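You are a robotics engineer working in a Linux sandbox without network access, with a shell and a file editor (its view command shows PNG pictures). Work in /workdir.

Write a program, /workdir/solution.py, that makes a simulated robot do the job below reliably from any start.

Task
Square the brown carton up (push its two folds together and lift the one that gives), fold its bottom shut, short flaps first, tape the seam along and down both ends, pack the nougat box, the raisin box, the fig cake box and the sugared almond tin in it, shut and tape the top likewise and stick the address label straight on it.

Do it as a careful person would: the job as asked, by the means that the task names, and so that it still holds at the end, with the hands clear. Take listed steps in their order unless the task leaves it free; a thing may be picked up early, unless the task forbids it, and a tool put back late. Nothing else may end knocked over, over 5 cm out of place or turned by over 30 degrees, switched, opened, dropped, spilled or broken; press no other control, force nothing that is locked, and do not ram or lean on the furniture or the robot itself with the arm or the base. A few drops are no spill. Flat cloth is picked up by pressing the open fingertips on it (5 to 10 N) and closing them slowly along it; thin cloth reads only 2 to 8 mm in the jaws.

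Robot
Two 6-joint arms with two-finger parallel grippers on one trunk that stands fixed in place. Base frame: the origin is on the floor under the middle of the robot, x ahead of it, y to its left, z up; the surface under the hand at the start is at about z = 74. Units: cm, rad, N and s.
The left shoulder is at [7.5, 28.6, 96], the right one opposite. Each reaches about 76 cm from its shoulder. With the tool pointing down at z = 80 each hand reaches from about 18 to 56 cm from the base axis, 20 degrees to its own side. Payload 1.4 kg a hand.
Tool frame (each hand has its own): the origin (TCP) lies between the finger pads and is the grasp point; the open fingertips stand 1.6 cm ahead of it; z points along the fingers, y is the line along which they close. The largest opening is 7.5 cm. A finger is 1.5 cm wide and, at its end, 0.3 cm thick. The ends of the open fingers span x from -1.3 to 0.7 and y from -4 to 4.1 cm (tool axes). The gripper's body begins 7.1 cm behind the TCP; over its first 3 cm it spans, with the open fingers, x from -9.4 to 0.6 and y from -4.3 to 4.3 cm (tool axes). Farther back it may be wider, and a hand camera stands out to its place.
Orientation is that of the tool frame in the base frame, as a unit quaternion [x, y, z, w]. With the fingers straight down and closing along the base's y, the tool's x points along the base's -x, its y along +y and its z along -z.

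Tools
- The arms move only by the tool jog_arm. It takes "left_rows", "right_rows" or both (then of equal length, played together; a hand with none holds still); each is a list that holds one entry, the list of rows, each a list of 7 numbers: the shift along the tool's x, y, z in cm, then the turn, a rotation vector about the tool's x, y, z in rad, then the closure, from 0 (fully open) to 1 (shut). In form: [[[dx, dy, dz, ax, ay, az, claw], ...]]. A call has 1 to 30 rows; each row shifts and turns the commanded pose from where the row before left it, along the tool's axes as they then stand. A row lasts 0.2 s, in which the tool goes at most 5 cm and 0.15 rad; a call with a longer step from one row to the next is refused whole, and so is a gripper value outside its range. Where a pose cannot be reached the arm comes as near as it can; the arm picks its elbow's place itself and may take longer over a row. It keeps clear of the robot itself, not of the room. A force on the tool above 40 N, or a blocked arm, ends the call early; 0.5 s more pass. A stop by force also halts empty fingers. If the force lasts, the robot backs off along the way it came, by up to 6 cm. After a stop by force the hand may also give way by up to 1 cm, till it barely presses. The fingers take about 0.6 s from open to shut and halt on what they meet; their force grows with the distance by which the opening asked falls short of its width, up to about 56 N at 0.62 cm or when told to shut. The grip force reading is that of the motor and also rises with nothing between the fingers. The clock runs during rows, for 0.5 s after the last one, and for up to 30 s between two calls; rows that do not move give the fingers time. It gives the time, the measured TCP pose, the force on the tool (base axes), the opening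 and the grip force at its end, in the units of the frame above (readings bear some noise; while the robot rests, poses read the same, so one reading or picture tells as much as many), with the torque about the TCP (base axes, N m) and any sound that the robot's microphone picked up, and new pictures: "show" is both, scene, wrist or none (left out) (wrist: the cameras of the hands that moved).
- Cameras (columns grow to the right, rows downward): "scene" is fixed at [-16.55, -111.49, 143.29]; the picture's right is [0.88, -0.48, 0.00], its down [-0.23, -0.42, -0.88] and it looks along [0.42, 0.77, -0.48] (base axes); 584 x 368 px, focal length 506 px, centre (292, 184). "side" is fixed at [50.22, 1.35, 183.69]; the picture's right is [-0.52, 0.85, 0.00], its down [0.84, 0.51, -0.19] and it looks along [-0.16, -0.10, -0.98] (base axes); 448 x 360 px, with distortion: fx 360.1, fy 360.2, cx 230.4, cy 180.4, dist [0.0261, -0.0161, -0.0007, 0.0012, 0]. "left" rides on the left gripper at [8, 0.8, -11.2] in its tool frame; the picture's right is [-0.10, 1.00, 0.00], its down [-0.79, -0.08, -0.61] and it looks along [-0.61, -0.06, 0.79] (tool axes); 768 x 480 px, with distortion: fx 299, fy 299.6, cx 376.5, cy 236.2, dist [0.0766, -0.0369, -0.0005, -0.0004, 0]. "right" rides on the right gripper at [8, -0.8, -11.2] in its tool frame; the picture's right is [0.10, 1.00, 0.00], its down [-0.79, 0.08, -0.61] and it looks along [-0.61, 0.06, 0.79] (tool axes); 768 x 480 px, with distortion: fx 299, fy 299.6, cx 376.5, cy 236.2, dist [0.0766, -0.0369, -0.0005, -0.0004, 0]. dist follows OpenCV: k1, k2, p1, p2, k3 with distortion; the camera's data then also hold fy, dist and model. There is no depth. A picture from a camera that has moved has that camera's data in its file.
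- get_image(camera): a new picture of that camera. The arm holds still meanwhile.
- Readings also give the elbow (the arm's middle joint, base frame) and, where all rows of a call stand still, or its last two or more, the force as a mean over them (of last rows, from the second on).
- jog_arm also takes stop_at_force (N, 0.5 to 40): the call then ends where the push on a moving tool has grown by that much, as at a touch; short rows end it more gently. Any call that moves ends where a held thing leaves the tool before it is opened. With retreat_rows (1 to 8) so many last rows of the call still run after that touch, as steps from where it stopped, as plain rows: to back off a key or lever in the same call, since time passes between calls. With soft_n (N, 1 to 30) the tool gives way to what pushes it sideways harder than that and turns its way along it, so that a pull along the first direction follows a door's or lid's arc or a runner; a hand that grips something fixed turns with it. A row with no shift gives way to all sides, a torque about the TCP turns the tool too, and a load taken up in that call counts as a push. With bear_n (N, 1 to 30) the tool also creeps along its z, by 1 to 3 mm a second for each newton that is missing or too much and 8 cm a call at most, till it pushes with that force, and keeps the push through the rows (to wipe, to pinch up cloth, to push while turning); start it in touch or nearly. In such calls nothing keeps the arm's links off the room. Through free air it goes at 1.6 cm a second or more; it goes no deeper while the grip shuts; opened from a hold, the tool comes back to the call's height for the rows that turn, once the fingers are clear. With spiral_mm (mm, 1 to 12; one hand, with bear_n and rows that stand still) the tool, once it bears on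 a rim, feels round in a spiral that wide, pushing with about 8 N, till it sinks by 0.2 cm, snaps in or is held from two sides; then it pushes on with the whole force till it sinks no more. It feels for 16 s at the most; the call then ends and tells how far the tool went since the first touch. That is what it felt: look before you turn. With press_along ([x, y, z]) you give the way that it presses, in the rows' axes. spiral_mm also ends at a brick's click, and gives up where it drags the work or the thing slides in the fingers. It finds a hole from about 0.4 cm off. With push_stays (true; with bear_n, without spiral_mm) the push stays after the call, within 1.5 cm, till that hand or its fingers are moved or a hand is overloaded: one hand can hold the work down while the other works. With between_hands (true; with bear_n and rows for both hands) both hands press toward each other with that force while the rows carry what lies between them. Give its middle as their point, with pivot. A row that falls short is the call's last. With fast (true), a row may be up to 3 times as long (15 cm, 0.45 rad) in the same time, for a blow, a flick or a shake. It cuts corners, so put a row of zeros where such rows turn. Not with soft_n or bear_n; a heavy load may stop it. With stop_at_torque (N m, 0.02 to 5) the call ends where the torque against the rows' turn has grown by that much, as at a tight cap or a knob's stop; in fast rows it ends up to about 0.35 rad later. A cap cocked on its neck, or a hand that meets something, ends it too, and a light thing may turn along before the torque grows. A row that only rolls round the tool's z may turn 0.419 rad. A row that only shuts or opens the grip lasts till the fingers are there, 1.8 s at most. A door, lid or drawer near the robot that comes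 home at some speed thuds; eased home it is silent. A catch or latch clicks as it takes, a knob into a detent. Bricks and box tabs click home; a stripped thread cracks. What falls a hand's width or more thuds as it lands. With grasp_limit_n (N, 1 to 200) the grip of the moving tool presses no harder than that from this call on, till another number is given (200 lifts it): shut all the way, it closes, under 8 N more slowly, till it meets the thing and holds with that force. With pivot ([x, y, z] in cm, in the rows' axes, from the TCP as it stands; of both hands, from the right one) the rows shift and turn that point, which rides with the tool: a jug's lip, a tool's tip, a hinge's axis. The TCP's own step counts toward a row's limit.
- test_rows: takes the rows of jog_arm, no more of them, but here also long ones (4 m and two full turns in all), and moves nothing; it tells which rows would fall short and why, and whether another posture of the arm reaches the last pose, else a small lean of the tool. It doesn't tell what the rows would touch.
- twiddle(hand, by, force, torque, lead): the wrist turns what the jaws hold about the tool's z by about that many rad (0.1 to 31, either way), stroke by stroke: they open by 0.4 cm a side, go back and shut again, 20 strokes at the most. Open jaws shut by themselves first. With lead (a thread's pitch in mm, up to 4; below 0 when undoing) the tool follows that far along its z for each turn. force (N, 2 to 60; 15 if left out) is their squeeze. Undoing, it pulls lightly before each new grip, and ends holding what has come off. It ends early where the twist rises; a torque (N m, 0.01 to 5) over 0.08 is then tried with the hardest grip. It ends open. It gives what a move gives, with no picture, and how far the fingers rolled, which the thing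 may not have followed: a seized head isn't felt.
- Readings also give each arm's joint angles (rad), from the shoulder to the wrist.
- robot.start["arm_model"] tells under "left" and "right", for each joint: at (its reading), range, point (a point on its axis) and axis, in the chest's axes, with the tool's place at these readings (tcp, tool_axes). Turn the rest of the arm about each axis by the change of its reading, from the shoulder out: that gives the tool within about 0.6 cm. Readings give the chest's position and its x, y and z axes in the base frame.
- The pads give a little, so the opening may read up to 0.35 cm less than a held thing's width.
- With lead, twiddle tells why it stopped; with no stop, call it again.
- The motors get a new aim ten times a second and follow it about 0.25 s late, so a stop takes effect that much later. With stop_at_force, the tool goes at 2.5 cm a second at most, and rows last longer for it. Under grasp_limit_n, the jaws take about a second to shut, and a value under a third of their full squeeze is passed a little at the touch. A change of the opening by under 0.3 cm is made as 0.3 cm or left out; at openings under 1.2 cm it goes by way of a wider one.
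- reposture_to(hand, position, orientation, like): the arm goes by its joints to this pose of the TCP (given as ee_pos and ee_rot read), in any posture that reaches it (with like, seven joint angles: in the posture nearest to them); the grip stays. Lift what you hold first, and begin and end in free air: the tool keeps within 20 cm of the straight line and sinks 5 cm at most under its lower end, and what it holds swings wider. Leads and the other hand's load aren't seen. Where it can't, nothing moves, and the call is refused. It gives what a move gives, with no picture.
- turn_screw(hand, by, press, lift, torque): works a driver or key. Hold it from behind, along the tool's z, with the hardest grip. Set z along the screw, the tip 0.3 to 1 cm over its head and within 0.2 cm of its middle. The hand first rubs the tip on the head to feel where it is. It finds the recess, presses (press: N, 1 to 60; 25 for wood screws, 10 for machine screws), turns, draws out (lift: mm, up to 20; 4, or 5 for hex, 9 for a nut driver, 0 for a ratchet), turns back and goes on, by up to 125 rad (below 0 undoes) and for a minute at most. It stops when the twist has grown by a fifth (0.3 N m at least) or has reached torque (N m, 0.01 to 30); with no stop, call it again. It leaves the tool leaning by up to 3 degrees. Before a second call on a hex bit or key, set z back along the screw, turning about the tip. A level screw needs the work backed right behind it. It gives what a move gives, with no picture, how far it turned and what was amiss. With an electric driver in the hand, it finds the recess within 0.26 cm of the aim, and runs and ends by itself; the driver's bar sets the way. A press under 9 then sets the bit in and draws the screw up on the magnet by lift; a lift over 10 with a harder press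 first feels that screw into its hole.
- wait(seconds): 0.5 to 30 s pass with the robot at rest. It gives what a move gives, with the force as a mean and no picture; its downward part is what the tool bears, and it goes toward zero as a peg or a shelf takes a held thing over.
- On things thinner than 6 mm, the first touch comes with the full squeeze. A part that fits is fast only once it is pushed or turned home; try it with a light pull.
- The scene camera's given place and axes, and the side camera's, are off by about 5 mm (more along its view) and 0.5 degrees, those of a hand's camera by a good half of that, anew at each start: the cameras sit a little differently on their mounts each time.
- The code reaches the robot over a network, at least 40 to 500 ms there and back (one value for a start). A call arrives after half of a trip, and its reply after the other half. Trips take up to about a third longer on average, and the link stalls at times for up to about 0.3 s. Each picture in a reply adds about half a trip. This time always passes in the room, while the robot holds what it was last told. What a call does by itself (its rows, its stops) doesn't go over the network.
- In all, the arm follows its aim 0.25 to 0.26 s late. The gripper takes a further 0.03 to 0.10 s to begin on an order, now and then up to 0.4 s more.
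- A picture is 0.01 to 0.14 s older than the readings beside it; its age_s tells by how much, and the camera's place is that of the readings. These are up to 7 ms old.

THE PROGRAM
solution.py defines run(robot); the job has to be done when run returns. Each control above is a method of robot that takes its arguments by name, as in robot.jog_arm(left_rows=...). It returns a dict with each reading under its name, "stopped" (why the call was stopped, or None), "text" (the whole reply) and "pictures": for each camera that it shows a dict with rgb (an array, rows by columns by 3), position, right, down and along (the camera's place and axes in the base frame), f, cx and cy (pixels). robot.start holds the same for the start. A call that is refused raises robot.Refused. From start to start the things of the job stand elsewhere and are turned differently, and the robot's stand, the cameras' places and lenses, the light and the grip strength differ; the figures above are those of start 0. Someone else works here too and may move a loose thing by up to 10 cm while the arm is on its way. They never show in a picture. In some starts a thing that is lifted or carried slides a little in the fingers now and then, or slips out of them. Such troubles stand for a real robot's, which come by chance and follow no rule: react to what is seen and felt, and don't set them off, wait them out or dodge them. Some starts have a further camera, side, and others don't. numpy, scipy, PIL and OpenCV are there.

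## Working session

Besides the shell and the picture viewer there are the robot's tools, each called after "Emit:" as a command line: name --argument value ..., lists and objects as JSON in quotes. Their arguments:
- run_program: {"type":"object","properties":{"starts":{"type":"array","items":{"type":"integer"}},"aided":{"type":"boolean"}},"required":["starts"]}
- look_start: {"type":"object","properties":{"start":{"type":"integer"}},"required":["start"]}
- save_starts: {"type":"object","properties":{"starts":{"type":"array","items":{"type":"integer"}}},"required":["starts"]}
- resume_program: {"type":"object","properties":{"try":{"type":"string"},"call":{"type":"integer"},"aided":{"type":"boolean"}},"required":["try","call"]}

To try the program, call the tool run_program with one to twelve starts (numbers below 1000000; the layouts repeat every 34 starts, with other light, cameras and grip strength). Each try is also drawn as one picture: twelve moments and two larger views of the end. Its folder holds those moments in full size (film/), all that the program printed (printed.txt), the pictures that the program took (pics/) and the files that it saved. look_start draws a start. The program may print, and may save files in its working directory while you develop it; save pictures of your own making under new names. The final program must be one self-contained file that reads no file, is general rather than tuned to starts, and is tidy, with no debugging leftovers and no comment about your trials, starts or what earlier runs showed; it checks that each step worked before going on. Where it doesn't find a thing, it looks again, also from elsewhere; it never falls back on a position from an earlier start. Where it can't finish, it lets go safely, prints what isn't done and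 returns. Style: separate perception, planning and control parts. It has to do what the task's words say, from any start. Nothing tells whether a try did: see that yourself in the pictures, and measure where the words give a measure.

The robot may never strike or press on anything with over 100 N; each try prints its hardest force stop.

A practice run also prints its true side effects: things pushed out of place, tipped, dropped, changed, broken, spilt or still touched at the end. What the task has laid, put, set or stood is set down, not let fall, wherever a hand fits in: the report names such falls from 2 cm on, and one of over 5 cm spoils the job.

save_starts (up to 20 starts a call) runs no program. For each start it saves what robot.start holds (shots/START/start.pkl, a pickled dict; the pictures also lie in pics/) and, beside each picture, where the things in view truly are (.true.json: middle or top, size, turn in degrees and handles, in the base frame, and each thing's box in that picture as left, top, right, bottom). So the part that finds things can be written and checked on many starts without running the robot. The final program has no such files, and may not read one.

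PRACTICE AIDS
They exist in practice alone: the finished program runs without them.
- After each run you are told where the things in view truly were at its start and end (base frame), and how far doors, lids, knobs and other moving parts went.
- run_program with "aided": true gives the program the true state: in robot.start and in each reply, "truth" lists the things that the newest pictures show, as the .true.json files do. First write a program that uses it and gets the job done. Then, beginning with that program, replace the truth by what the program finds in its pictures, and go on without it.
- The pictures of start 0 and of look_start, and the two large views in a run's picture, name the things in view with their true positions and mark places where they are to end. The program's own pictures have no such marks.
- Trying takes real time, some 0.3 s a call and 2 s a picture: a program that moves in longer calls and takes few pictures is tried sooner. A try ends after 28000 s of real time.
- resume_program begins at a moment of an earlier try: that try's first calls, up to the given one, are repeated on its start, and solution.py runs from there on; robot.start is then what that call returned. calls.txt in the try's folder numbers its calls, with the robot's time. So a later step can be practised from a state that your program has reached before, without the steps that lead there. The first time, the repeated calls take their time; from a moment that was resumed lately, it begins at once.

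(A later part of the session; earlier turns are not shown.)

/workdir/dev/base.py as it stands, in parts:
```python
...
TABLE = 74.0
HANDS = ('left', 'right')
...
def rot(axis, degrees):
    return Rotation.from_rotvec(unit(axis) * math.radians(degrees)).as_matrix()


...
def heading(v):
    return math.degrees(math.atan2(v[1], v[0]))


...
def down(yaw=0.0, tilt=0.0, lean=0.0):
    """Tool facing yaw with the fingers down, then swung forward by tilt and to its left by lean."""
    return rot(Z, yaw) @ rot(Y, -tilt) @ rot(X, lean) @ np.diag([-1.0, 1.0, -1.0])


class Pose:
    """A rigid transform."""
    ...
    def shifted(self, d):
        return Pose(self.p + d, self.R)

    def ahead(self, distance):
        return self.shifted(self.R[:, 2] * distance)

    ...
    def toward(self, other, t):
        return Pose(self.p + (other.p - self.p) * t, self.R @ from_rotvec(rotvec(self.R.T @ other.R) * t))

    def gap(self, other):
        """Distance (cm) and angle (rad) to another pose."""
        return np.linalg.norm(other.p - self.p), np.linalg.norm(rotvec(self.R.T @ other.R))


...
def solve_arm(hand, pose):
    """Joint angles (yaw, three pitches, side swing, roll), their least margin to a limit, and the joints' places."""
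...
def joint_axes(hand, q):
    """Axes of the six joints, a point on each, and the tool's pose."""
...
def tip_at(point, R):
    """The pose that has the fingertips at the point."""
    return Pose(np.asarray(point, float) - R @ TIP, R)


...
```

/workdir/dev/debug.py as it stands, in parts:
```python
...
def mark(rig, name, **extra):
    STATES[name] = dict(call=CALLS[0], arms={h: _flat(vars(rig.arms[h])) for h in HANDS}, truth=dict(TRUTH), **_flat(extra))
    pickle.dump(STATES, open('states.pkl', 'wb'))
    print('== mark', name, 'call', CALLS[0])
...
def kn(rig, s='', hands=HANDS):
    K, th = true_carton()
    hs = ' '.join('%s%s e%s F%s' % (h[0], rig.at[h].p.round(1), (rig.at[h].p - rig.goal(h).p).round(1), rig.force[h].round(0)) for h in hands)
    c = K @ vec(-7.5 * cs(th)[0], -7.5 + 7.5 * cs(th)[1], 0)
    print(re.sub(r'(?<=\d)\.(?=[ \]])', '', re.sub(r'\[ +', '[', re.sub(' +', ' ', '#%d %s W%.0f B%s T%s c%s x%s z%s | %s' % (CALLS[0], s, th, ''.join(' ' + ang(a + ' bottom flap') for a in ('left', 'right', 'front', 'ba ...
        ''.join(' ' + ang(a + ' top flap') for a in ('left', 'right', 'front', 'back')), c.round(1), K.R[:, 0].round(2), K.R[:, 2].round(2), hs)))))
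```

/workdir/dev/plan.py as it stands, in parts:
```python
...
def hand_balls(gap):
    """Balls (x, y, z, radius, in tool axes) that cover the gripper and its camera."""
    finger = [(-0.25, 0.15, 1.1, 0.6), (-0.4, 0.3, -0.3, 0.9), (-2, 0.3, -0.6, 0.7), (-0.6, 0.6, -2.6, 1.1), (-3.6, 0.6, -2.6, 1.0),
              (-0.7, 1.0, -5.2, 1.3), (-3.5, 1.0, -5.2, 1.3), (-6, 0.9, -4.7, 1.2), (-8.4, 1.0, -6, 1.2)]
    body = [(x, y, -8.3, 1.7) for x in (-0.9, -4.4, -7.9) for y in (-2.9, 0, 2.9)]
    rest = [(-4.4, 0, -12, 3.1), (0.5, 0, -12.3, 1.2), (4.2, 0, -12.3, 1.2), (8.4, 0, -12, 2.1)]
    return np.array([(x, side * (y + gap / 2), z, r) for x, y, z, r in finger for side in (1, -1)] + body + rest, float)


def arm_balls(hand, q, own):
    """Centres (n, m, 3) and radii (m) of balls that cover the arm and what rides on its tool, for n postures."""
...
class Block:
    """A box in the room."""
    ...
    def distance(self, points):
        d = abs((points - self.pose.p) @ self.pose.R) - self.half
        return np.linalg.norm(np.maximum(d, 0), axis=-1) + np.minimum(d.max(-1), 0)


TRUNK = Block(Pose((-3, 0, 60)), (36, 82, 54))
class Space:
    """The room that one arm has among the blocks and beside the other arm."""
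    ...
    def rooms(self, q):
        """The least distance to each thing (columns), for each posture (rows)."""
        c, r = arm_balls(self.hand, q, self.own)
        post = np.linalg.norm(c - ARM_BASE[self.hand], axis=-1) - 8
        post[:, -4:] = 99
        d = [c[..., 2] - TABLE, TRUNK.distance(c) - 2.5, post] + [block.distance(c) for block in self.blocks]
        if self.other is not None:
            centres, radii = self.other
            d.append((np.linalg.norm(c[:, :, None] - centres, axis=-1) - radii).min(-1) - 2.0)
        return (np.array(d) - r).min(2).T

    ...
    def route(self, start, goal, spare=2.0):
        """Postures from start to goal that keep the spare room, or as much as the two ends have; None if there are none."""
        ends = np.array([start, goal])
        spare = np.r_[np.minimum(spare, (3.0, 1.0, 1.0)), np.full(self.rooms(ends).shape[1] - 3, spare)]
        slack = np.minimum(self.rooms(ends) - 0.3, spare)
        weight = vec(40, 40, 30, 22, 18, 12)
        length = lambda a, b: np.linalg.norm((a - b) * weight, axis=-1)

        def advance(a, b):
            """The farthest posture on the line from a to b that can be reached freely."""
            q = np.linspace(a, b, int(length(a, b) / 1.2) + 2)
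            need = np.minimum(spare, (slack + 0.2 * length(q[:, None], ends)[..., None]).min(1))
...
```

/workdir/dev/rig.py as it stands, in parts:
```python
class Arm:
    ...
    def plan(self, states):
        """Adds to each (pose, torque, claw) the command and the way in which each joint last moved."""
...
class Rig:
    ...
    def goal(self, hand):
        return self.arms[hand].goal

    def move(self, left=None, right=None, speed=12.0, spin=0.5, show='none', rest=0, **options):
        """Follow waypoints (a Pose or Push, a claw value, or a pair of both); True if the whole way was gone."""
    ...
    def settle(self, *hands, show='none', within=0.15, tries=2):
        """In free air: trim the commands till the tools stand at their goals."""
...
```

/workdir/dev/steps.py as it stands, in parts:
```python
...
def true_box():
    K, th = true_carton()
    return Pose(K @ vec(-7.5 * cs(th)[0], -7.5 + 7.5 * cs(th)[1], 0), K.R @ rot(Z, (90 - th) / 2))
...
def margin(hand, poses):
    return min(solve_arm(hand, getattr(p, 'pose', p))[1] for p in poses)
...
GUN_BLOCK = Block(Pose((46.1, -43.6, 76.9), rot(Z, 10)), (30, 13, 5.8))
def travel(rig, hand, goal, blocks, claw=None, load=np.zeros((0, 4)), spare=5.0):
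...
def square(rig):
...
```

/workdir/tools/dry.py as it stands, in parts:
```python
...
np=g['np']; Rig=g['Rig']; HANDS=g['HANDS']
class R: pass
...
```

```bash
cd /workdir && cat dev/rig.py dev/debug.py
```

```text
class Arm:
    """One arm's wanted state, and the command that brings its soft, rubbing joints there."""

    def __init__(self, hand, pose, claw):
        self.hand, self.claw = hand, claw
        self.goal = self.cmd = self.at = pose
        self.torque, self.drift, self.trim = np.zeros(6), np.zeros(6), np.zeros(3)

    def plan(self, states):
        """Adds to each (pose, torque, claw) the command and the way in which each joint last moved."""
        last, drift, out = solve_arm(self.hand, self.goal)[0], self.drift, []
        place, trim = self.goal.p, self.trim
        for pose, torque, claw in states:
            q = solve_arm(self.hand, pose)[0]
            drift, last = np.clip(drift + (q - last) / 0.004, -1, 1), q
            reach = np.linalg.norm((pose.p - ARM_BASE[self.hand])[:2])
            friction = vec(0.004, 0.006 + 0.0002 * reach, 0.009, 0.007, 0.008, 0.006)
            offset = friction * drift + torque / JOINT_STIFFNESS
            place, trim = pose.p, trim * math.exp(-np.linalg.norm(pose.p - place) / 15)
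            command = joint_axes(self.hand, q + offset)[2] @ joint_axes(self.hand, q)[2].inv() @ pose
            out.append((pose, torque, claw, command.shifted(trim), drift, trim))
        return out

    def forget(self):
        """The robot has set its command to where the tool is."""
        self.goal = self.cmd = self.at
        self.torque, self.drift, self.trim = np.zeros(6), np.zeros(6), np.zeros(3)


class Rig:
    """Both arms and the cameras: turns waypoints into rows and keeps the newest readings."""

    def __init__(self, robot):
        self.robot = robot
        self.cameras, self.arms, self.short = {}, {}, []
        self.take(robot.start)
        self.arms = {h: Arm(h, self.at[h], float(np.clip(1 - self.gap[h] / 7.5, 0, 1))) for h in HANDS}

    def take(self, reply):
        self.reply = reply
        if 'left_ee_pos' in reply:
            self.at = {h: Pose(reply[h + '_ee_pos'], Rotation.from_quat(reply[h + '_ee_rot']).as_matrix()) for h in HANDS}
            self.force = {h: np.array(reply[h + '_contact_force'], float) for h in HANDS}
            self.gap = {h: reply[h + '_finger_gap'] for h in HANDS}
            for h, arm in self.arms.items():
                arm.at = self.at[h]
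        for name, picture in (reply.get('pictures') or {}).items():
            self.cameras[name] = Camera(picture)
        return reply

    def call(self, name, **args):
        return self.take(getattr(self.robot, name)(**args))

    def look(self, name):
        self.call('get_image', camera=name)
        return self.cameras[name]

    def goal(self, hand):
        return self.arms[hand].goal

    def move(self, left=None, right=None, speed=12.0, spin=0.5, show='none', rest=0, **options):
        """Follow waypoints (a Pose or Push, a claw value, or a pair of both); True if the whole way was gone."""
        ways = {h: w if isinstance(w, list) else [w] for h, w in zip(HANDS, (left, right)) if w is not None}
        track = {h: [(self.arms[h].goal, self.arms[h].torque, self.arms[h].claw)] for h in ways}
        for i in range(max(len(w) for w in ways.values())):
            ends, n = {}, 1
            for h, way in ways.items():
                first = pose, torque, claw = track[h][-1]
                for part in (way[i] if isinstance(way[i], tuple) else (way[i],)) if i < len(way) else ():
                    if isinstance(part, (Pose, Push)):
                        pose, torque = (part, np.zeros(6)) if isinstance(part, Pose) else (part.pose, part.torques(h))
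                    else:
                        claw = float(part)
                distance, angle = first[0].gap(pose)
                strain = abs((torque - first[1]) / JOINT_STIFFNESS).max()
                n = max(n, *(math.ceil(v - 1e-6) for v in (5 * distance / speed, 5 * angle / spin, strain / 0.02)))
                ends[h] = first, (pose, torque, claw)
            for h, (a, b) in ends.items():
                track[h] += [(a[0].toward(b[0], k / n), a[1] + (b[1] - a[1]) * k / n, b[2]) for k in range(1, n + 1)]
        plans = {h: self.arms[h].plan(t[1:] + t[-1:] * rest) for h, t in track.items()}
        self.split_long_rows(plans)
        count = len(next(iter(plans.values())))
        size = math.ceil(count / math.ceil(count / 30))
        return all(self.play({h: p[i:i + size] for h, p in plans.items()}, show if i + size >= count else 'none', options)
                   for i in range(0, count, size))

    def split_long_rows(self, plans):
        i = 0
        while i < len(next(iter(plans.values()))):
            before = {h: p[i - 1][3] if i else self.arms[h].cmd for h, p in plans.items()}
            if any(d > 4.9 or a > 0.148 for d, a in (before[h].gap(p[i][3]) for h, p in plans.items())):
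                for h, p in plans.items():
                    p.insert(i, (*p[i][:3], before[h].toward(p[i][3], 0.5), *p[i][4:]))
            else:
                i += 1

    def play(self, plans, show, options):
        rows = {}
        for h, plan in plans.items():
            commands = [self.arms[h].cmd] + [s[3] for s in plan]
            steps = [a.inv() @ b for a, b in zip(commands, commands[1:])]
            rows[h + '_rows'] = [[[*map(float, d.p), *map(float, rotvec(d.R)), s[2]] for d, s in zip(steps, plan)]]
        reply = self.call('jog_arm', show=show, **rows, **options)
        stopped = reply['stopped'] or ''
        self.short = [h for h in plans if h + ' hand out of reach' in reply['text']]
        for h, plan in plans.items():
            arm = self.arms[h]
            arm.goal, arm.torque, arm.claw, arm.cmd, arm.drift, arm.trim = plan[-1]
        for h in HANDS if stopped else self.short:
            self.arms[h].forget()
        return not stopped and not self.short

    def error(self, hand):
        """How far the fingertips are from where they should be."""
        return self.goal(hand) @ TIP - self.at[hand] @ TIP

    def settle(self, *hands, show='none', within=0.15, tries=2):
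        """In free air: trim the commands till the tools stand at their goals."""
        for _ in range(tries):
            off = [h for h in hands if np.linalg.norm(self.error(h)) > within]
            if not off:
                break
            for h in off:
                self.arms[h].trim = self.arms[h].trim + self.error(h)
            self.move(show=show, rest=1, **{h: () for h in off})

    def feel(self, hand, way, reach, step=0.4, lag=0.6, force=5.0):
        """Creep along a straight line till something holds the tool back; gives the pose on that line, or None."""
        way, start, before = unit(way), self.goal(hand), self.force[hand]
        for i in range(1, math.ceil(reach / step) + 1):
            error = self.error(hand)
            if error @ way < 0.6 * lag:
                self.arms[hand].trim = self.arms[hand].trim + 0.7 * (error - way * (error @ way))
            went = self.move(**{hand: start.shifted(way * step * i)}, speed=2.5, rest=1)
            behind = self.error(hand) @ way
            if not went:
                return None if self.short else self.at[hand]
            if behind > lag or (before - self.force[hand]) @ way > force:
                return self.goal(hand).shifted(-way * behind)
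        return None

    def skim(self, hand, way, reach, hover=0.3, step=0.3):
        """Touch the table, then creep along just over it till an edge holds the fingertips back; gives that pose or None."""
        arm, way = self.arms[hand], unit(way)
        self.settle(hand)
        idle = self.force[hand]
        floor = self.feel(hand, -Z, 2.5, step=0.25, force=3.5)
        if floor is None:
            return None
        start, gone = floor.shifted(Z * hover), 0.0
        self.move(**{hand: [start.shifted(Z * 0.8), start.shifted(Z * 0.15)]}, speed=4, rest=1)
        for _ in range(math.ceil(reach / step) + 6):
            load, error = self.force[hand] - idle, start.shifted(way * gone) @ TIP - self.at[hand] @ TIP
            if load[2] > 4 and error[2] > 0.12:
                arm.trim = arm.trim + Z * 0.3
            elif gone > 0.5 and (error @ way > 0.7 or -load @ way > 3.5):
                return start.shifted(way * (gone - error @ way))
            else:
                arm.trim = arm.trim + Z * 0.7 * (error[2] if gone else error[2] + 0.1)
                gone += step
            if gone > reach or not self.move(**{hand: start.shifted(way * gone)}, speed=2.5, rest=1):
                break
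        return None



import json, pickle, time, base64, zlib
np.set_printoptions(precision=2, suppress=True, linewidth=200)
LOG = []
TRUTH = {}
_take = Rig.take
_call = Rig.call
CALLS = [0]; STRICT = [True]
def _dtake(self, reply):
    for t in reply.get('truth') or []:
        TRUTH[t['name'].replace('brown carton ', '').replace('brown carton', 'front wall')] = dict(t, t=reply.get('time'), call=CALLS[0])
    return _take(self, reply)
def _dcall(self, name, **args):
    CALLS[0] += 1
    r = _call(self, name, **args)
    LOG.append(dict({k: v for k, v in r.items() if k != 'pictures'}, call=CALLS[0], name=name, args=args, cams={c: {k: v for k, v in p.items() if k != 'rgb'} for c, p in (r.get('pictures') or {}).items()}))
    for k, v in r.items():
        if 'out of reach' in k: print('!! #%d' % CALLS[0], k[:5], str(v)[:110])
    if r.get('stopped'): print('!! #%d' % CALLS[0], r['stopped'][:130])
    bad = [float(m) for m in re.findall(r'short by ([\d.]+) cm', r.get('text', ''))]
    if STRICT[0] and name == 'jog_arm' and (r.get('stopped') or bad):
        STRICT[0] = False; _dcall(self, 'get_image', camera='scene'); kn(self, 'abort'); raise SystemExit
    for c, p in (r.get('pictures') or {}).items():
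        cv2.imwrite('c%03d_%s.png' % (CALLS[0], c), p['rgb'][:, :, ::-1])
        json.dump({k: np.asarray(v).tolist() for k, v in p.items() if k != 'rgb'}, open('c%03d_%s.json' % (CALLS[0], c), 'w'))
    return r
Rig.take = _dtake
Rig.call = _dcall
def ang(n):
    t = TRUTH.get(n)
    return '  ? ' if t is None else ('%4.0f' % t['now'] + ('' if t['call'] == CALLS[0] else '~'))
def note(rig, s='', hands=HANDS):
    f = TRUTH.get('front wall', {}) if TRUTH.get('front wall', {}).get('call') == CALLS[0] else {}
    hs = ' '.join('%s%s e%s F%s' % (h[0], rig.at[h].p.round(1), (rig.at[h].p - rig.goal(h).p).round(1), rig.force[h].round(0)) for h in hands)
    print('#%d %s W%s B%s T%s %s | %s %s' % (CALLS[0], s, ang('left wall'), ''.join(ang(a + ' bottom flap') for a in ('left', 'right', 'front', 'back')),
        ''.join(ang(a + ' top flap') for a in ('left', 'right', 'front', 'back')), ('C%s y%s t%s' % (f.get('centre'), f.get('yaw'), f.get('tilt')) if f else 'L%s' % TRUTH.get('left wall', {}).get('centre')), hs, ''))
def dump():
    pickle.dump(LOG, open('log.pkl', 'wb'))
STATES = {}
def _flat(v):
    if isinstance(v, Pose): return ('POSE', v.p, v.R)
    if isinstance(v, dict): return {k: _flat(x) for k, x in v.items()}
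    if isinstance(v, list): return [_flat(x) for x in v]
    return v
def _unflat(v):
    if isinstance(v, tuple) and len(v) == 3 and isinstance(v[0], str) and v[0] == 'POSE': return Pose(v[1], v[2])
    if isinstance(v, dict): return {k: _unflat(x) for k, x in v.items()}
    if isinstance(v, list): return [_unflat(x) for x in v]
    return v
def mark(rig, name, **extra):
    STATES[name] = dict(call=CALLS[0], arms={h: _flat(vars(rig.arms[h])) for h in HANDS}, truth=dict(TRUTH), **_flat(extra))
    pickle.dump(STATES, open('states.pkl', 'wb'))
    print('== mark', name, 'call', CALLS[0])
def restore(rig):
    if not RESUME: return None
    s = pickle.loads(zlib.decompress(base64.b64decode(RESUME)))
    s = _unflat(s)
    for h in HANDS: vars(rig.arms[h]).update(s['arms'][h])
    CALLS[0] = s['call']
    for k, v in s['truth'].items(): TRUTH.setdefault(k, v)
    return s
def run(robot):
    rig = Rig(robot)
    try:
        experiment(rig, restore(rig))
    except SystemExit:
        pass
    except Exception:
        import traceback; traceback.print_exc()
    dump()
def at_point(point, R, own):
    return Pose(np.asarray(point, float) - R @ own, R)
def cs(a): return math.cos(math.radians(a)), math.sin(math.radians(a))
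def grip(gam, u=-19.5, flip=0):
    z = vec(math.sin(math.radians(gam)), 0, -math.cos(math.radians(gam)))
    return Pose((u, 4.4, -0.6), aim(z, vec(1, 0, 1) * (1 if flip else -1)))
def gun(p, psi, phi):
    s = vec(*cs(psi), 0); c, sn = cs(phi); u = -s * sn - Z * c; w = np.cross(Z, s)
    return Pose(p, np.column_stack([u, np.cross(w, u), w]))
def eye_pose(eye, target, off=12, hint=None):
    """tool pose with the camera at eye and the target `off` degrees from tool z"""
    d = unit(np.asarray(target, float) - eye)
    R = aim(d, -Z if hint is None else hint) @ rot(Y, off)
    return Pose(np.asarray(eye, float) - R @ vec(8, 0, -11.2), R)
def true_parts(fresh=True):
    T = {k: v for k, v in TRUTH.items() if not fresh or v['call'] == CALLS[0]}
    th = next((T[k]['now'] for k in ('left wall', 'right wall') if k in T), TRUTH['left wall']['now'])
    d = vec(-cs(th)[0], cs(th)[1], 0); n = vec(cs(th)[1], cs(th)[0], 0)
    mid = {'front': (vec(0, -7.5, 0), -Y), 'back': (vec(0, -7.5, 0) + 15 * d, Y), 'left': (vec(11, -7.5, 0) + 7.5 * d, n), 'right': (vec(-11, -7.5, 0) + 7.5 * d, -n)}
    a, b = [], []
    for w, (c, out) in mid.items():
        if w + ' wall' in T: a.append(c); b.append(T[w + ' wall']['centre'])
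        for end, sg in (('bottom', -1), ('top', 1)):
            t = T.get('%s %s flap' % (w, end))
            if t:
                co, si = cs(t['now'])
                a.append(c + Z * sg * ((4.8 if w in ('front', 'back') else 4.4) + 3.75 * co) - out * 3.75 * si); b.append(t['centre'])
    return np.array(a), np.array(b, float), th
def true_carton():
    """Frame K of the front wall and the wall angle."""
    a, b, th = true_parts()
    if len(a) < 4: a, b, th = true_parts(False)
    R = Rotation.align_vectors(b - b.mean(0), a - a.mean(0))[0].as_matrix()
    return Pose(b.mean(0) - R @ a.mean(0), R), th
def true_flat():
    """Frame F (on the table under fold B, at the bottom hinge)."""
    K, th = true_carton()
    p = K @ vec(-11, -7.5, -4.8)
    return Pose((p[0], p[1], TABLE), rot(Z, heading(K.R[:, 2])))
def kn(rig, s='', hands=HANDS):
    K, th = true_carton()
    hs = ' '.join('%s%s e%s F%s' % (h[0], rig.at[h].p.round(1), (rig.at[h].p - rig.goal(h).p).round(1), rig.force[h].round(0)) for h in hands)
    c = K @ vec(-7.5 * cs(th)[0], -7.5 + 7.5 * cs(th)[1], 0)
    print(re.sub(r'(?<=\d)\.(?=[ \]])', '', re.sub(r'\[ +', '[', re.sub(' +', ' ', '#%d %s W%.0f B%s T%s c%s x%s z%s | %s' % (CALLS[0], s, th, ''.join(' ' + ang(a + ' bottom flap') for a in ('left', 'right', 'front', 'back')),
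        ''.join(' ' + ang(a + ' top flap') for a in ('left', 'right', 'front', 'back')), c.round(1), K.R[:, 0].round(2), K.R[:, 2].round(2), hs)))))
```

```bash
cd /workdir && cat dev/steps.py dev/exp.py tools/mk.py tools/dry.py
```

```text
DRY = False
def skim(rig, h, poses, own, want):
    for P in poses:
        rig.move(**{h: P}, speed=2.5, rest=1)
        rig.arms[h].trim = rig.arms[h].trim + 0.8 * Z * (want - (rig.at[h] @ own)[2])
def true_box():
    K, th = true_carton()
    return Pose(K @ vec(-7.5 * cs(th)[0], -7.5 + 7.5 * cs(th)[1], 0), K.R @ rot(Z, (90 - th) / 2))
def stand(x, y, near=0):
    if DRY: return Pose((x, y, TABLE), rot(Z, near))
    B = true_box()
    return Pose((B.p[0], B.p[1], TABLE), rot(Z, near + wrap(heading(B.R[:, 0]) - near, 180)))
PARK = {'left': Pose((30, 22, 104), down(-15, 15)), 'right': Pose((30, -34, 104), down(10, 15))}
def margin(hand, poses):
    return min(solve_arm(hand, getattr(p, 'pose', p))[1] for p in poses)
def best(hand, options, make, enough=0.25):
    return max(options, key=lambda o: min(margin(hand, make(o)), enough))
def tumble(rig, H, half, pts, target, force=9.0, gap=7.5, lean=0, guard=False):
    """H: level frame between the hands, y to the left; pts: the hull in it."""
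    depth = lambda a: -(pts @ rot(Y, a).T)[:, 2].min()
    def right(H, out, tilt):
        return H @ tip_at(-Y * (half + 0.3 + out), pivot_R(tilt))
    tilt = best('right', (10, 20, 30, 40, 50), lambda t: [right(H, 0, t), right(H.shifted(Z * 8), 5, t)])
    def hands(H, a, out=0, f=0, lean=0):
        d = rot(Y, 25 + a) @ X
        L = H @ tip_at(Y * (half + 0.2 + out), rot(X, lean) @ aim(-Y * cs(27)[0] + d * cs(27)[1], d))
        return dict(left=Push(L, -H.R[:, 1] * f), right=Push(right(H, out, tilt), H.R[:, 1] * f))
    hull = Block(H @ Pose((pts.max(0) + pts.min(0)) / 2), np.ptp(pts, axis=0))
    travel(rig, 'left', hands(H, 0, 4)['left'].pose, [hull], 1 - gap / 7.5); kn(rig, 'round', [])
    if guard:
        rig.move(left=hands(H, 0, 1)['left'], rest=1, speed=8); rig.settle('left')
    else:
        travel(rig, 'right', hands(H, 0, 4)['right'].pose, [hull, GUN_BLOCK], 1)
        rig.move(**hands(H, 0, 2), rest=1, speed=8)
        rig.settle(*HANDS)
    rig.move(**hands(H, 0), speed=4)
    rig.move(**hands(H, 0, 0, force), speed=3, rest=1, show='scene'); kn(rig, 'held')
    E = Pose((target[0], target[1], H.p[2]), rot(Z, target[2]))
    for angles in [(a,) for a in range(0, 91, 15)]:
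        way = []
        for a in angles:
            P = H.toward(E, min(1, a / 60)); P.p[2] = TABLE + depth(a) + 2.5
            way.append(hands(P, a, 0, force))
        rig.move(left=[w['left'] for w in way], right=[w['right'] for w in way], speed=8, rest=1, show='scene'); kn(rig, 'turn'); assert DRY or true_box().p[2] > 83
    P.p[2] = TABLE + depth(90) - 0.3
    rig.move(**hands(P, 90, 0, force), speed=3, rest=1); kn(rig, 'down')
    rig.move(**hands(P, 90, 0.5, 0), speed=3)
    way = [hands(P, 90, 3), hands(P.shifted(Z * 4), 50, 6)]
    rig.move(left=[w['left'] for w in way], right=[w['right'] for w in way], show='scene'); kn(rig, 'free', [])
def corners(lo, hi): return np.array([[x, y, z] for x in (lo[0], hi[0]) for y in (lo[1], hi[1]) for z in (lo[2], hi[2])], float)
def swivel(rig, S, half, top, target, flap=0):
    """Pinch the near flap and turn the carton clockwise. S: stand frame with x away from the robot."""
    G = Pose((-half, 0, top - 7.5), rot(Y, -flap)) @ Pose((0, 0, 6.0), down(90, 30))
    P = S @ G
    travel(rig, 'right', P.ahead(-6).shifted(Z * 1), [tube(S, top)], 0.3)
    rig.move(right=P, rest=1); rig.settle('right')
    rig.move(right=1, rest=5); kn(rig, 'pinch %.2f' % rig.gap['right'], ['right'])
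    E = Pose((target[0], target[1], TABLE), rot(Z, target[2]))
    rig.move(right=[S.toward(E, t).shifted(Z * 0.7) @ G for t in np.linspace(0, 1, 7)] + [E @ G], speed=8, rest=1); rig.settle('right'); kn(rig, 'yawed', ['right'])
    rig.move(right=0.3, rest=3)
    rig.move(right=(E @ G).ahead(-7).shifted(Z * 2), show='scene'); kn(rig, 'free', [])
def fold(rig, S, half, hinge, moment, angles, r=5.5):
    """Fold the left and the right flap of the stand frame S (y across their hinges) at once."""
    def hands(a, f=0, out=0, up=0):
        c, sn = cs(a); d = {}
        for h, sg in (('left', 1), ('right', -1)):
            own = vec(-1 + 1.5 * np.clip((a - 30) / 30, 0, 1), 0, 1.6)
            p = vec(1.0, sg * (half + out - r * sn + 0.2 * c), hinge + up + r * c + 0.2 * sn)
            d[h] = Push(S @ at_point(p, rot(Y, -12) @ down(-90 * sg, 45), own), S.R @ vec(0, -sg * c, -sn) * f, own)
        return d
    hull = Block(S.shifted(Z * (hinge + 7.9) / 2), (38 - 2 * half, 2 * half + 3, hinge + 7.9))
    for h in ('right', 'left'):
        travel(rig, h, hands(0, 0, 4.5)[h].pose, [hull, GUN_BLOCK], 1)
    rig.settle(*HANDS)
    rig.move(**hands(0), speed=4)
    for a in angles:
        rig.move(**hands(a, moment / r * min(1, a / 25)), speed=5, rest=1, show='scene' if a in (60, angles[-1]) else 'none'); kn(rig, 'fold%d' % a)
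    mark(rig, 'folded%d' % half)
    way = [hands(75), hands(45, 0, 0, 2), hands(0, 0, 4, 2)]
    rig.move(left=[w['left'] for w in way], right=[w['right'] for w in way], speed=8, show='scene'); kn(rig, 'free', [])
OPEN_HULL = np.array([[x, y, z] for x in (-11.2, 11.2) for y in (-7.5, 7.5) for z in (-12.3, 12.3)])
SIZES = {'nougat box': (13, 5.2, 2.4), 'raisin box': (8.5, 5, 3.6), 'fig cake box': (8, 5, 3), 'sugared almond tin': (5.2, 5.2, 5.8)}
def true_blocks():
    b = [Block(Pose(TRUTH[n]['centre'], rot(Z, TRUTH[n]['yaw'])), s) for n, s in SIZES.items() if n in TRUTH]
    b.append(Block(Pose((57.8, 23, 77.7)), (17, 12, 7.6)))
    b.append(Block(Pose((84, -15, 90)), (24, 60, 34)))
    return b
GUN_BLOCK = Block(Pose((46.1, -43.6, 76.9), rot(Z, 10)), (30, 13, 5.8))
def travel(rig, hand, goal, blocks, claw=None, load=np.zeros((0, 4)), spare=5.0):
    other = HANDS[hand == 'left']
    c, r = arm_balls(other, solve_arm(other, rig.at[other])[0], hand_balls(rig.gap[other]))
    gap = max(rig.gap[hand], 0 if claw is None else 7.5 * (1 - claw))
    space = Space(hand, np.r_[hand_balls(gap), load], list(blocks) + true_blocks(), (c[0], r))
    q, m, _ = solve_arm(hand, getattr(goal, 'pose', goal))
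    ends = space.room(np.array([solve_arm(hand, rig.goal(hand))[0], q]))
    path = m > 0 and next(filter(None, (space.route(solve_arm(hand, rig.goal(hand))[0], q, spare * k) for k in (1, 0.6, 0.3))), None)
    if m < 0.08 or ends[1] < 0.5 or not path: print('travel', hand, 'margin %.2f' % m, q, 'room', ends)
    if not path:
        print('no route'); pickle.dump((hand, space.own, [(b.pose.p, b.pose.R, b.half) for b in space.blocks], space.other, solve_arm(hand, rig.goal(hand))[0], q), open('noroute.pkl', 'wb')); raise SystemExit
    rows = rows_along(space, path)
    if isinstance(goal, Push): rows = [Push(p, goal.force, goal.point) for p in rows]
    return rig.move(**{hand: [p if claw is None else (p, claw) for p in rows]}, speed=25, spin=0.73, rest=1)
def tube(S, height=24.6):
    return Block(S.shifted(Z * height / 2), (24, 19, height))
def pivot_R(tilt): return rot(Y, -tilt) @ rot(X, 52) @ down(0)
def square(rig):
    F = true_flat()
    flat = Block(F @ Pose((4.8, 3.5, 0.6)), (24.6, 37, 1.2))
    own = vec(-0.25, 0.3, 1.6)
    T = lambda x, z, t=35, y=9: F @ at_point((x, y, z), rot(Y, -t) @ down(-90), own)
    ownr = vec(-0.25, -0.3, 1.6)
    U = lambda y, z, lean=24, x=-4: F @ at_point((x, y, z), rot(X, lean) @ down(0, 8), ownr)
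    travel(rig, 'right', U(-17.5, 2.5), [flat, GUN_BLOCK], 1)
    travel(rig, 'left', T(-9.5, 2.5), [flat], 1)
    rig.move(left=T(-9.3, 1.6), right=U(-17, 1.4), rest=1)
    rig.skim('left', F.R[:, 0], 2.7, hover=0.6)
    P = rig.goal('left').shifted(-Z * 0.3)
    rig.move(left=Push(P, F.R @ vec(0.5, 0, -9)), speed=2, rest=2); kn(rig, 'pin', ['left'])
    F = true_flat()
    E = rig.skim('right', F.R[:, 1], 3.6, hover=0.3) or rig.goal('right')
    _, y0, z = F.inv() @ (E @ ownr); print(y0, z)
    def Q(a, fa, fn, dr=0, lean=24, x=-4):
        c, sn = cs(a); r = 15.2 + dr
        return Push(U(y0 + 15.2 - r * c, z + r * sn, lean, x), F.R @ (vec(0, sn, c) * fn + vec(0, c, -sn) * fa), ownr)
    rig.move(right=Q(0, 2.5, 0), speed=2.5, rest=1)
    rig.move(right=[Q(*w) for w in [(5, 3, 1, 0, 28), (12, 3, 1, 0, 36), (25, 2.5, 1, 0, 52)]], speed=4, rest=1, show='scene'); kn(rig, 'lift', ['right'])
    assert DRY or TRUTH['left wall']['now'] > 15
    rig.move(right=[Q(*w) for w in [(45, 1, 1, -1, 60, -3), (65, 0, 1, -2.5, 60, 0.5), (87, 0, 1, -3.5, 54, 4)]], speed=7, rest=1); kn(rig, 'lift', ['right']); mark(rig, 'upright')
    for top in (138, 138):
        way = [Q(a, 0, 1, -3.5, 54 - 0.4 * (a - 87), 4) for a in np.linspace(87, top, 4)]
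        rig.move(right=way, speed=8, rest=10); kn(rig, 'over', ['right'])
        rig.move(right=[Q(a, 0, 0, -3.5, 54 - 0.4 * (a - 87), 4) for a in (125, 105, 87, 68)], speed=8, rest=2); kn(rig, 'back', [])
        if not DRY and TRUTH['left wall']['now'] > 85: break
    rig.move(left=[P.shifted(Z * 0.5), P.ahead(-3), P.ahead(-7).shifted(Z)], speed=5, rest=1, show='scene'); kn(rig, 'unpinned', [])
def experiment(rig, s):
    stage = s['stage'] if s else 0
    if stage < 1:
        square(rig); mark(rig, 'square', stage=1)
    assert DRY or 70 < TRUTH['left wall']['now'] < 100
    if stage < 2:
        H = true_flat() @ Pose((4.8, 11, 9))
        tumble(rig, H, 11.2, corners((-12.3, -11.2, -9), (12.3, 11.2, 6.4)), (43, -8, 0)); mark(rig, 'up', stage=2)
    if stage < 3:
        fold(rig, stand(43, -8, 90) @ Pose(R=rot(Z, -90)), 11, 16.7, 30, (20, 40, 60, 90, 120)); mark(rig, 'shorts', stage=3)
#!/usr/bin/env python3
# mk.py exp.py [run mark] -> solution.py
import sys,pickle,base64,zlib,glob
src=''.join(open(f).read() for f in ['dev/base.py','dev/plan.py','dev/rig.py','dev/debug.py','dev/steps.py'])
res=''
if len(sys.argv)>2:
    d=glob.glob('runs/%03d_*'%int(sys.argv[2]))[0]
    s=pickle.load(open(d+'/states.pkl','rb'))[sys.argv[3]]
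    res=base64.b64encode(zlib.compress(pickle.dumps(s))).decode(); print('resume',d,s['call'])
open('solution.py','w').write(src+'\nRESUME = %r\n'%res+open(sys.argv[1]).read())
#!/usr/bin/env python3
# dry.py [start]: kinematic dry run of solution.py (no contact); observe() returns the expected pose
import sys,pickle,os,json,glob
start=int(sys.argv[1]) if len(sys.argv)>1 else 8
src=open('/workdir/solution.py').read(); os.makedirs('/tmp/dry',exist_ok=True); os.chdir('/tmp/dry')
g={'DRY':True}; exec(compile(src,'solution.py','exec'),g); g['DRY']=True
np=g['np']; Rig=g['Rig']; HANDS=g['HANDS']
class R: pass
r=R(); r.start=pickle.load(open(f'/workdir/shots/{start}/start.pkl','rb'))
r.start['truth']=[t for f in glob.glob(f'/workdir/shots/{start}/pics/*.true.json') for t in (lambda j:j if isinstance(j,list) else j['things'])(json.load(open(f)))]
T=[0.0]
def where():
    f=sys._getframe(2); o=[]
    while f and len(o)<2:
        if f.f_code.co_name not in('move','<genexpr>','settle','travel','play'): o.append('%s:%d'%(f.f_code.co_name,f.f_lineno))
        f=f.f_back
    return ' '.join(o)
def play(self,plans,show,options):
    g['CALLS'][0]+=1; n=len(next(iter(plans.values()))); T[0]+=.2*n+.8
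    for h,p in plans.items():
        ms=[g['solve_arm'](h,s[3])[:2] for s in p]; q,m=min(ms,key=lambda a:a[1])
        tr=min((g['TRUNK'].distance(c)-rr).min() for c,rr in (g['arm_balls'](h,a[0],np.array([[-4.4,0,-10,7.]])) for a in ms))
        if m<0.06 or tr<0: print('DRY #%d'%g['CALLS'][0],where(),h,'margin %.2f'%m,q,'trunk %.1f'%tr)
    ap=min(g['arms_apart'](*[plans[h][i][3] if h in plans else self.arms[h].cmd for h in HANDS]) for i in range(n))
    if ap<2.5: print('DRY #%d'%g['CALLS'][0],where(),'apart %.1f'%ap)
    for h,p in plans.items():
        a=self.arms[h]; a.goal,a.torque,a.claw,a.cmd,a.drift,a.trim=p[-1]; a.at=self.at[h]=a.goal; self.gap[h]=7.5*(1-a.claw)
    return True
Rig.play=play
Rig.feel=lambda self,hand,way,reach,*a,**k: (self.move(**{hand:self.goal(hand).shifted(g['unit'](way)*reach/2)}),self.goal(hand))[1]
Rig.skim=Rig.feel
Rig.look=lambda self,n: None
g['kn']=g['note']=lambda *a,**k: None
_restore=g['restore']
def restore(rig):
    s=_restore(rig)
    if s:
        g['TRUTH'].update(s['truth'])
    for h in HANDS: rig.at[h]=rig.arms[h].goal; rig.gap[h]=7.5*(1-rig.arms[h].claw)
    return s
g['restore']=restore
g['run'](r); print('dry time %.0f s, calls %d'%(T[0],g['CALLS'][0]))
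```

```bash
cd /workdir && cat >> dev/plan.py <<'E'


# ---- the carton's shape
LENGTH, WIDTH, HEIGHT, FLAP, BOARD = 22.0, 15.0, 9.6, 7.5, 0.35


def carton_blocks(pose, upper=(0, 0), lower=(0, 0)):
    """Walls and flaps of the carton about its middle (x along it); flaps as (short, long) angles, folded inward."""
    blocks = []
    for yaw in (0, 90, 180, 270):
        long = yaw % 180 > 0
        span, off = (LENGTH, WIDTH / 2) if long else (WIDTH, LENGTH / 2)
        wall = pose @ Pose(R=rot(Z, yaw)) @ Pose(X * off)
        blocks.append(Block(wall, (BOARD, span, HEIGHT)))
        for side, angles in ((1, upper), (-1, lower)):
            hinge = Pose(Z * side * (HEIGHT / 2 - (0 if long else 0.4)), rot(Y, -side * angles[long]))
            blocks.append(Block(wall @ hinge @ Pose(Z * side * FLAP / 2), (BOARD, span - 0.5, FLAP)))
    return blocks
E
cat > tools/env.py <<'E'
src=''.join(open('/workdir/dev/'+f).read() for f in ['base.py','plan.py','rig.py','debug.py','steps.py'])
exec(src)
E
cat > /tmp/s1.py <<'E'
exec(open('/workdir/tools/env.py').read())
# two-hand pinch of the short flaps, carton lying, mouth toward robot
def clear(P,blocks,gap):
    b=hand_balls(gap); c=P@b[:,:3]
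    return min((k.distance(c)-b[:,3]).min() for k in blocks)
for z in (0,-1.5,-3):
  for t in (45,55,65,75):
    H=Pose((46,-4,81.7)); K=H@Pose(R=np.column_stack([Y,Z,X]))
    bl=carton_blocks(K); longs=[bl[i] for i in (4,5,10,11)]
    G=H@tip_at((-9.9,11.17,z),rot(Y,-t)@down(0))
    print(z,t,'clear %.1f'%clear(G,longs,2.5),end=' | ')
    for x in (40,43,46,50,54):
        o=[]
        for h,s in (('left',1),('right',-1)):
            G=Pose((x,0,81.7))@tip_at((-9.9,s*11.17,z),rot(Y,-t)@down(0))
            ps=[G,G.shifted(-X*3.5)]
            m=margin(h,ps); q=solve_arm(h,ps[1])[0]
            c,r=arm_balls(h,q,np.array([[-4.4,0,-10,7.]])); o.append('%.2f/%.0f'%(m,(TRUNK.distance(c)-r).min()))
        print(x,o[0],end='  ')
    print()
print('end')
for t in (0,10,20,30,40):
    print(t,[ '%.2f'%margin('left',[tip_at((x,11.17,74+24.6-2.4+2),rot(Y,-t)@down(0))]) for x in (36,40,44,48,52)])
E
python3 /tmp/s1.py
```

```text
0 45 clear -1.1 | 40 0.39/2  43 0.43/4  46 0.49/7  50 0.58/10  54 0.70/14  
0 55 clear -0.6 | 40 0.30/-0  43 0.32/2  46 0.36/5  50 0.44/8  54 0.55/11  
0 65 clear -0.3 | 40 0.22/-3  43 0.22/-0  46 0.25/2  50 0.32/5  54 0.43/7  
0 75 clear 1.0 | 40 0.15/-5  43 0.15/-2  46 0.18/-1  50 0.19/1  54 0.20/2  
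-1.5 45 clear -0.9 | 40 0.37/1  43 0.41/3  46 0.46/6  50 0.56/10  54 0.68/14  
-1.5 55 clear -0.7 | 40 0.28/-1  43 0.30/1  46 0.34/4  50 0.43/7  54 0.54/10  
-1.5 65 clear 0.1 | 40 0.21/-4  43 0.21/-1  46 0.24/1  50 0.32/4  54 0.43/6  
-1.5 75 clear 1.5 | 40 0.16/-6  43 0.14/-3  46 0.10/-2  50 0.10/-0  54 0.13/1  
-3 45 clear -0.7 | 40 0.34/-0  43 0.39/3  46 0.45/6  50 0.55/10  54 0.67/13  
-3 55 clear -0.8 | 40 0.26/-2  43 0.28/1  46 0.33/3  50 0.42/6  54 0.53/9  
-3 65 clear -0.2 | 40 0.21/-4  43 0.21/-1  46 0.24/0  50 0.32/3  54 0.43/4  
-3 75 clear 1.7 | 40 0.17/-6  43 0.05/-4  46 0.02/-3  50 0.02/-2  54 0.06/0  
end
0 ['0.02', '-0.09', '-0.36', '-0.40', '-0.73']
10 ['0.23', '0.17', '0.07', '-0.21', '-0.38']
20 ['0.42', '0.40', '0.36', '0.27', '-0.00']
30 ['0.61', '0.62', '0.61', '0.58', '0.39']
40 ['0.81', '0.85', '0.87', '0.86', '0.81']
```

```bash
cd /workdir && python3 - <<'E'
s=open('dev/steps.py').read()
s+='''
def both(rig, way, **kw):
    return rig.move(left=[w['left'] for w in way], right=[w['right'] for w in way], **kw)
def upend(rig, H, target, squeeze=2.5):
    """H: level frame at the lying carton's middle, x away from its mouth."""
    def hands(S, z, tilt, back=0, claw=None):
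        d = {h: (S @ tip_at((0, s * 11.17, z), rot(Y, -tilt) @ down(0))).ahead(-back) for h, s in zip(HANDS, (1, -1))}
        return d if claw is None else {h: (p, claw) for h, p in d.items()}
    S = H @ Pose((-10.0, 0, 0)); S.p[2] = TABLE
    hull = Block(H, (24.6, 23, 15.6))
    for h in HANDS:
        travel(rig, h, hands(S, 6.2, 69, 3.6)[h], [hull, GUN_BLOCK], 0.55)
    rig.settle(*HANDS, show='both'); kn(rig, 'ready')
    both(rig, [hands(S, 6.2, 69)], speed=5, rest=1); rig.settle(*HANDS); mark(rig, 'around', stage=1.5)
    rig.move(left=1, right=1, rest=8, grasp_limit_n=squeeze, show='scene'); kn(rig, 'pinch %.2f %.2f' % (rig.gap['left'], rig.gap['right']))
    E = Pose((target[0] - 1.5, target[1], TABLE), rot(Z, target[2]))
    for z, tilt, t in ((11, 58, 0.1), (17, 42, 0.3), (21, 30, 0.5), (24.6, 22, 0.8)):
        both(rig, [hands(S.toward(E, t), z, tilt)], speed=7, rest=1, show='scene'); kn(rig, 'lift %d %.2f %.2f' % (z, rig.gap['left'], rig.gap['right']))
    both(rig, [hands(E, 22.3, 22)], speed=3, rest=2, show='scene'); kn(rig, 'down')
    rig.move(left=0.6, right=0.6, rest=3, grasp_limit_n=200)
    both(rig, [hands(E, 23, 22, 5)], speed=6, rest=1, show='scene'); kn(rig, 'free')
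'''
open('dev/steps.py','w').write(s)
E
cat > dev/exp.py <<'E'
def experiment(rig, s):
    stage = s['stage'] if s else 0
    if stage < 1:
        square(rig); mark(rig, 'square', stage=1)
    if stage < 2:
        rig.move(left=rig.goal('left').ahead(-3).shifted(Z), speed=6)
        B = true_box()
        H = Pose(B.p, rot(Z, heading(B.R[:, 2])))
        upend(rig, H, (42, -4, 0)); mark(rig, 'up', stage=2)
E
python3 tools/mk.py dev/exp.py 47 square && python3 tools/dry.py 8
```

```text
resume runs/047_start42 50
travel left margin 0.38 [-1.11  0.37  2.67 -0.74  1.    0.65] room [ 1.86 -2.38]
no route
dry time 2 s, calls 51
```

```bash
cd /workdir && sed -i "s/if m < 0.08 or ends\[1\] < 0.5 or not path: print('travel', hand, 'margin %.2f' % m, q, 'room', ends)/if m < 0.08 or ends[1] < 0.5 or not path: print('travel', hand, 'margin %.2f' % m, q, 'room', ends, space.rooms(q[None])[0].round(1))/" dev/steps.py && python3 tools/mk.py dev/exp.py 47 square && python3 tools/dry.py 8; cat tools/fitbody.py | head -60
```

```text
resume runs/047_start42 50
travel left margin 0.38 [-1.11  0.37  2.67 -0.74  1.    0.65] room [ 1.86 -2.38] [ 2.2 -2.4 13.8  0.9 43.2 22.1 10.3  4.1 27.3 17.9 38.8 25.6]
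no route
dry time 2 s, calls 51
import sys; sys.path.insert(0,'/workdir/tools')
from common import *
D=pickle.load(open(rundir(18)+'/probe.pkl','rb'))['out']
S=[]
for p,R,t in D:
    if 'every row' in t or 'another posture' in t: y=0
    elif 'body' in t: y=1
    else: continue
    P=Pose(p,R); q,m,J=solve_arm('left',P)
    S.append((y,P,J,q))
print(len(S),sum(s[0] for s in S))
def pts(P,J): 
    out=np.cross(Z,np.cross(J[3]-J[0],Z)); out=unit(out); dn=unit(J[3]-J[2]); fw=np.cross(np.cross(Z,out),dn)*-1
    return np.array([J[2],J[3],J[3]+fw*6.5,P@vec(-4.4,0,-10),P@vec(8.4,0.8,-12),(J[1]+J[2])/2,P@vec(0,0,-3)])
A=np.array([pts(s[1],s[2]) for s in S]); y=np.array([s[0] for s in S])
def d(par):
    x0,z0,y0=par[:3]; r=par[3:]
    q=np.stack([A[...,0]-x0,abs(A[...,1])-y0,A[...,2]-z0],-1)
    return (np.linalg.norm(np.maximum(q,0),axis=-1)+np.minimum(q.max(-1),0)-r)
def loss(par): return np.logaddexp(0,(2*y-1)*d(par).min(1)*2).sum()+0.05*((par[3:]-4)**2).sum()
r=optimize.minimize(loss,[17,87,42]+[4]*7,method='Powell'); print(r.x,r.fun)
m=d(r.x).min(1); print('wrong',((m<0)!=(y==1)).sum(),np.sort(m[(m<0)!=(y==1)])); print(np.bincount(d(r.x).argmin(1)[y==1]))
for i in np.where((abs(m)>1.2)&((m<0)!=(y==1)))[0]: print(y[i],m[i].round(1),A[i,1],A[i,4],S[i][3])
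```

```bash
cd /workdir && python3 - <<'E'
s=open('dev/plan.py').read()
s=s.replace("""    return np.array([(x, side * (y + gap / 2), z, r) for x, y, z, r in finger for side in (1, -1)] + body + rest, float)""",
"""    fingers = [(x, side * (y + gap / 2), z, r) for x, y, z, r in finger for side in (1, -1)]
    return np.array([(-4.4, 0, -10, 3.0)] + fingers + body + rest, float)""")
s=s.replace("""        d = [c[..., 2] - TABLE, TRUNK.distance(c) - 2.5, post]""","""        trunk = TRUNK.distance(c)
        trunk[:, 0] -= 4.4
        d = [c[..., 2] - TABLE, trunk, post]""")
open('dev/plan.py','w').write(s)
E
python3 tools/mk.py dev/exp.py 47 square && python3 tools/dry.py 8
```

```text
resume runs/047_start42 50
travel left margin 0.38 [-1.11  0.37  2.67 -0.74  1.    0.65] room [1.05 0.12] [ 2.2  0.1 13.8  0.9 43.2 22.1 10.3  4.1 27.3 17.9 38.8 25.6]
no route
dry time 2 s, calls 51
```

```bash
cd /workdir && cat > /tmp/s2.py <<'E'
exec(open('/workdir/tools/env.py').read())
hand,own,bl,other,a,b=pickle.load(open('/tmp/dry/noroute.pkl','rb'))
sp=Space(hand,own,[Block(Pose(p,R),2*h) for p,R,h in bl],other)
print(a,b); print(sp.rooms(np.linspace(a,b,9)).round(1))
print(joint_axes(hand,a)[2].p,joint_axes(hand,b)[2].p)
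for t in (69,62,55):
  for x in (33,35,37):
    G=tip_at((x,7.3,80.2),rot(Y,-t)@down(0)); q=solve_arm(hand,G)[0]; print(t,x,sp.rooms(q[None])[0,:4].round(1))
E
python3 /tmp/s2.py
```

```text
[-1.27  0.7   1.62  0.61  0.58 -0.36] [-1.11  0.37  2.67 -0.74  1.    0.65]
[[ 6.4  1.1 21.8  3.5 25.9 34.3 22.5 14.3 40.6 29.7 41.2 11.7]
 [ 5.4  1.4 20.6  2.7 26.3 32.5 20.4 13.3 39.6 28.1 40.4 13. ]
 [ 4.7  1.8 19.9  2.  27.4 31.2 18.7 11.3 38.3 26.4 39.7 14.3]
 [ 4.3  1.4 19.7  1.5 29.  30.2 17.5  9.8 36.5 24.8 39.3 15.9]
 [ 4.2  0.8 19.9  1.1 31.1 29.6 16.8  8.3 34.6 23.1 38.9 16.7]
 [ 4.4  0.3 20.2  0.9 33.8 28.5 16.3  6.5 32.8 21.6 38.7 18. ]
 [ 3.3  0.1 18.9  0.8 36.9 26.4 14.4  4.8 30.9 20.1 38.6 20. ]
 [ 2.5  0.  16.4  0.8 40.3 24.2 12.3  3.8 29.1 18.9 38.7 22.8]
 [ 2.2  0.1 13.8  0.9 43.2 22.1 10.3  4.1 27.3 17.9 38.8 25.6]]
[28.11 -6.24 82.94] [31.43  7.37 81.83]
69 33 [ 0.9  0.1 13.8  1. ]
69 35 [ 0.9  1.5 14.7 -1. ]
69 37 [ 0.9  3.1 15.8 -2.9]
62 33 [ 2.8 -0.2 14.1  1. ]
62 35 [ 2.8  1.8 15.2 -1. ]
62 37 [ 2.8  3.8 16.3 -2.9]
55 33 [ 4.8 -0.2 14.8  0.9]
55 35 [ 4.8  1.8 15.9 -1.1]
55 37 [ 4.8  3.8 17.1 -2.9]
```

```bash
cd /workdir && sed -i 's/for k in (1, 0.6, 0.3))/for k in (1, 0.6, 0.3, 0.12))/' dev/steps.py && sed -i 's/np.minimum(spare, (3.0, 1.0, 1.0))/np.minimum(spare, (3.0, 0.0, 1.0))/' dev/plan.py && python3 tools/mk.py dev/exp.py 47 square && python3 tools/dry.py 8
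```

```text
resume runs/047_start42 50
travel left margin 0.38 [-1.11  0.37  2.67 -0.74  1.    0.65] room [1.05 0.12] [ 2.2  0.1 13.8  0.9 43.2 22.1 10.3  4.1 27.3 17.9 38.8 25.6]
== mark around call 57
== mark up call 65
dry time 45 s, calls 65
```

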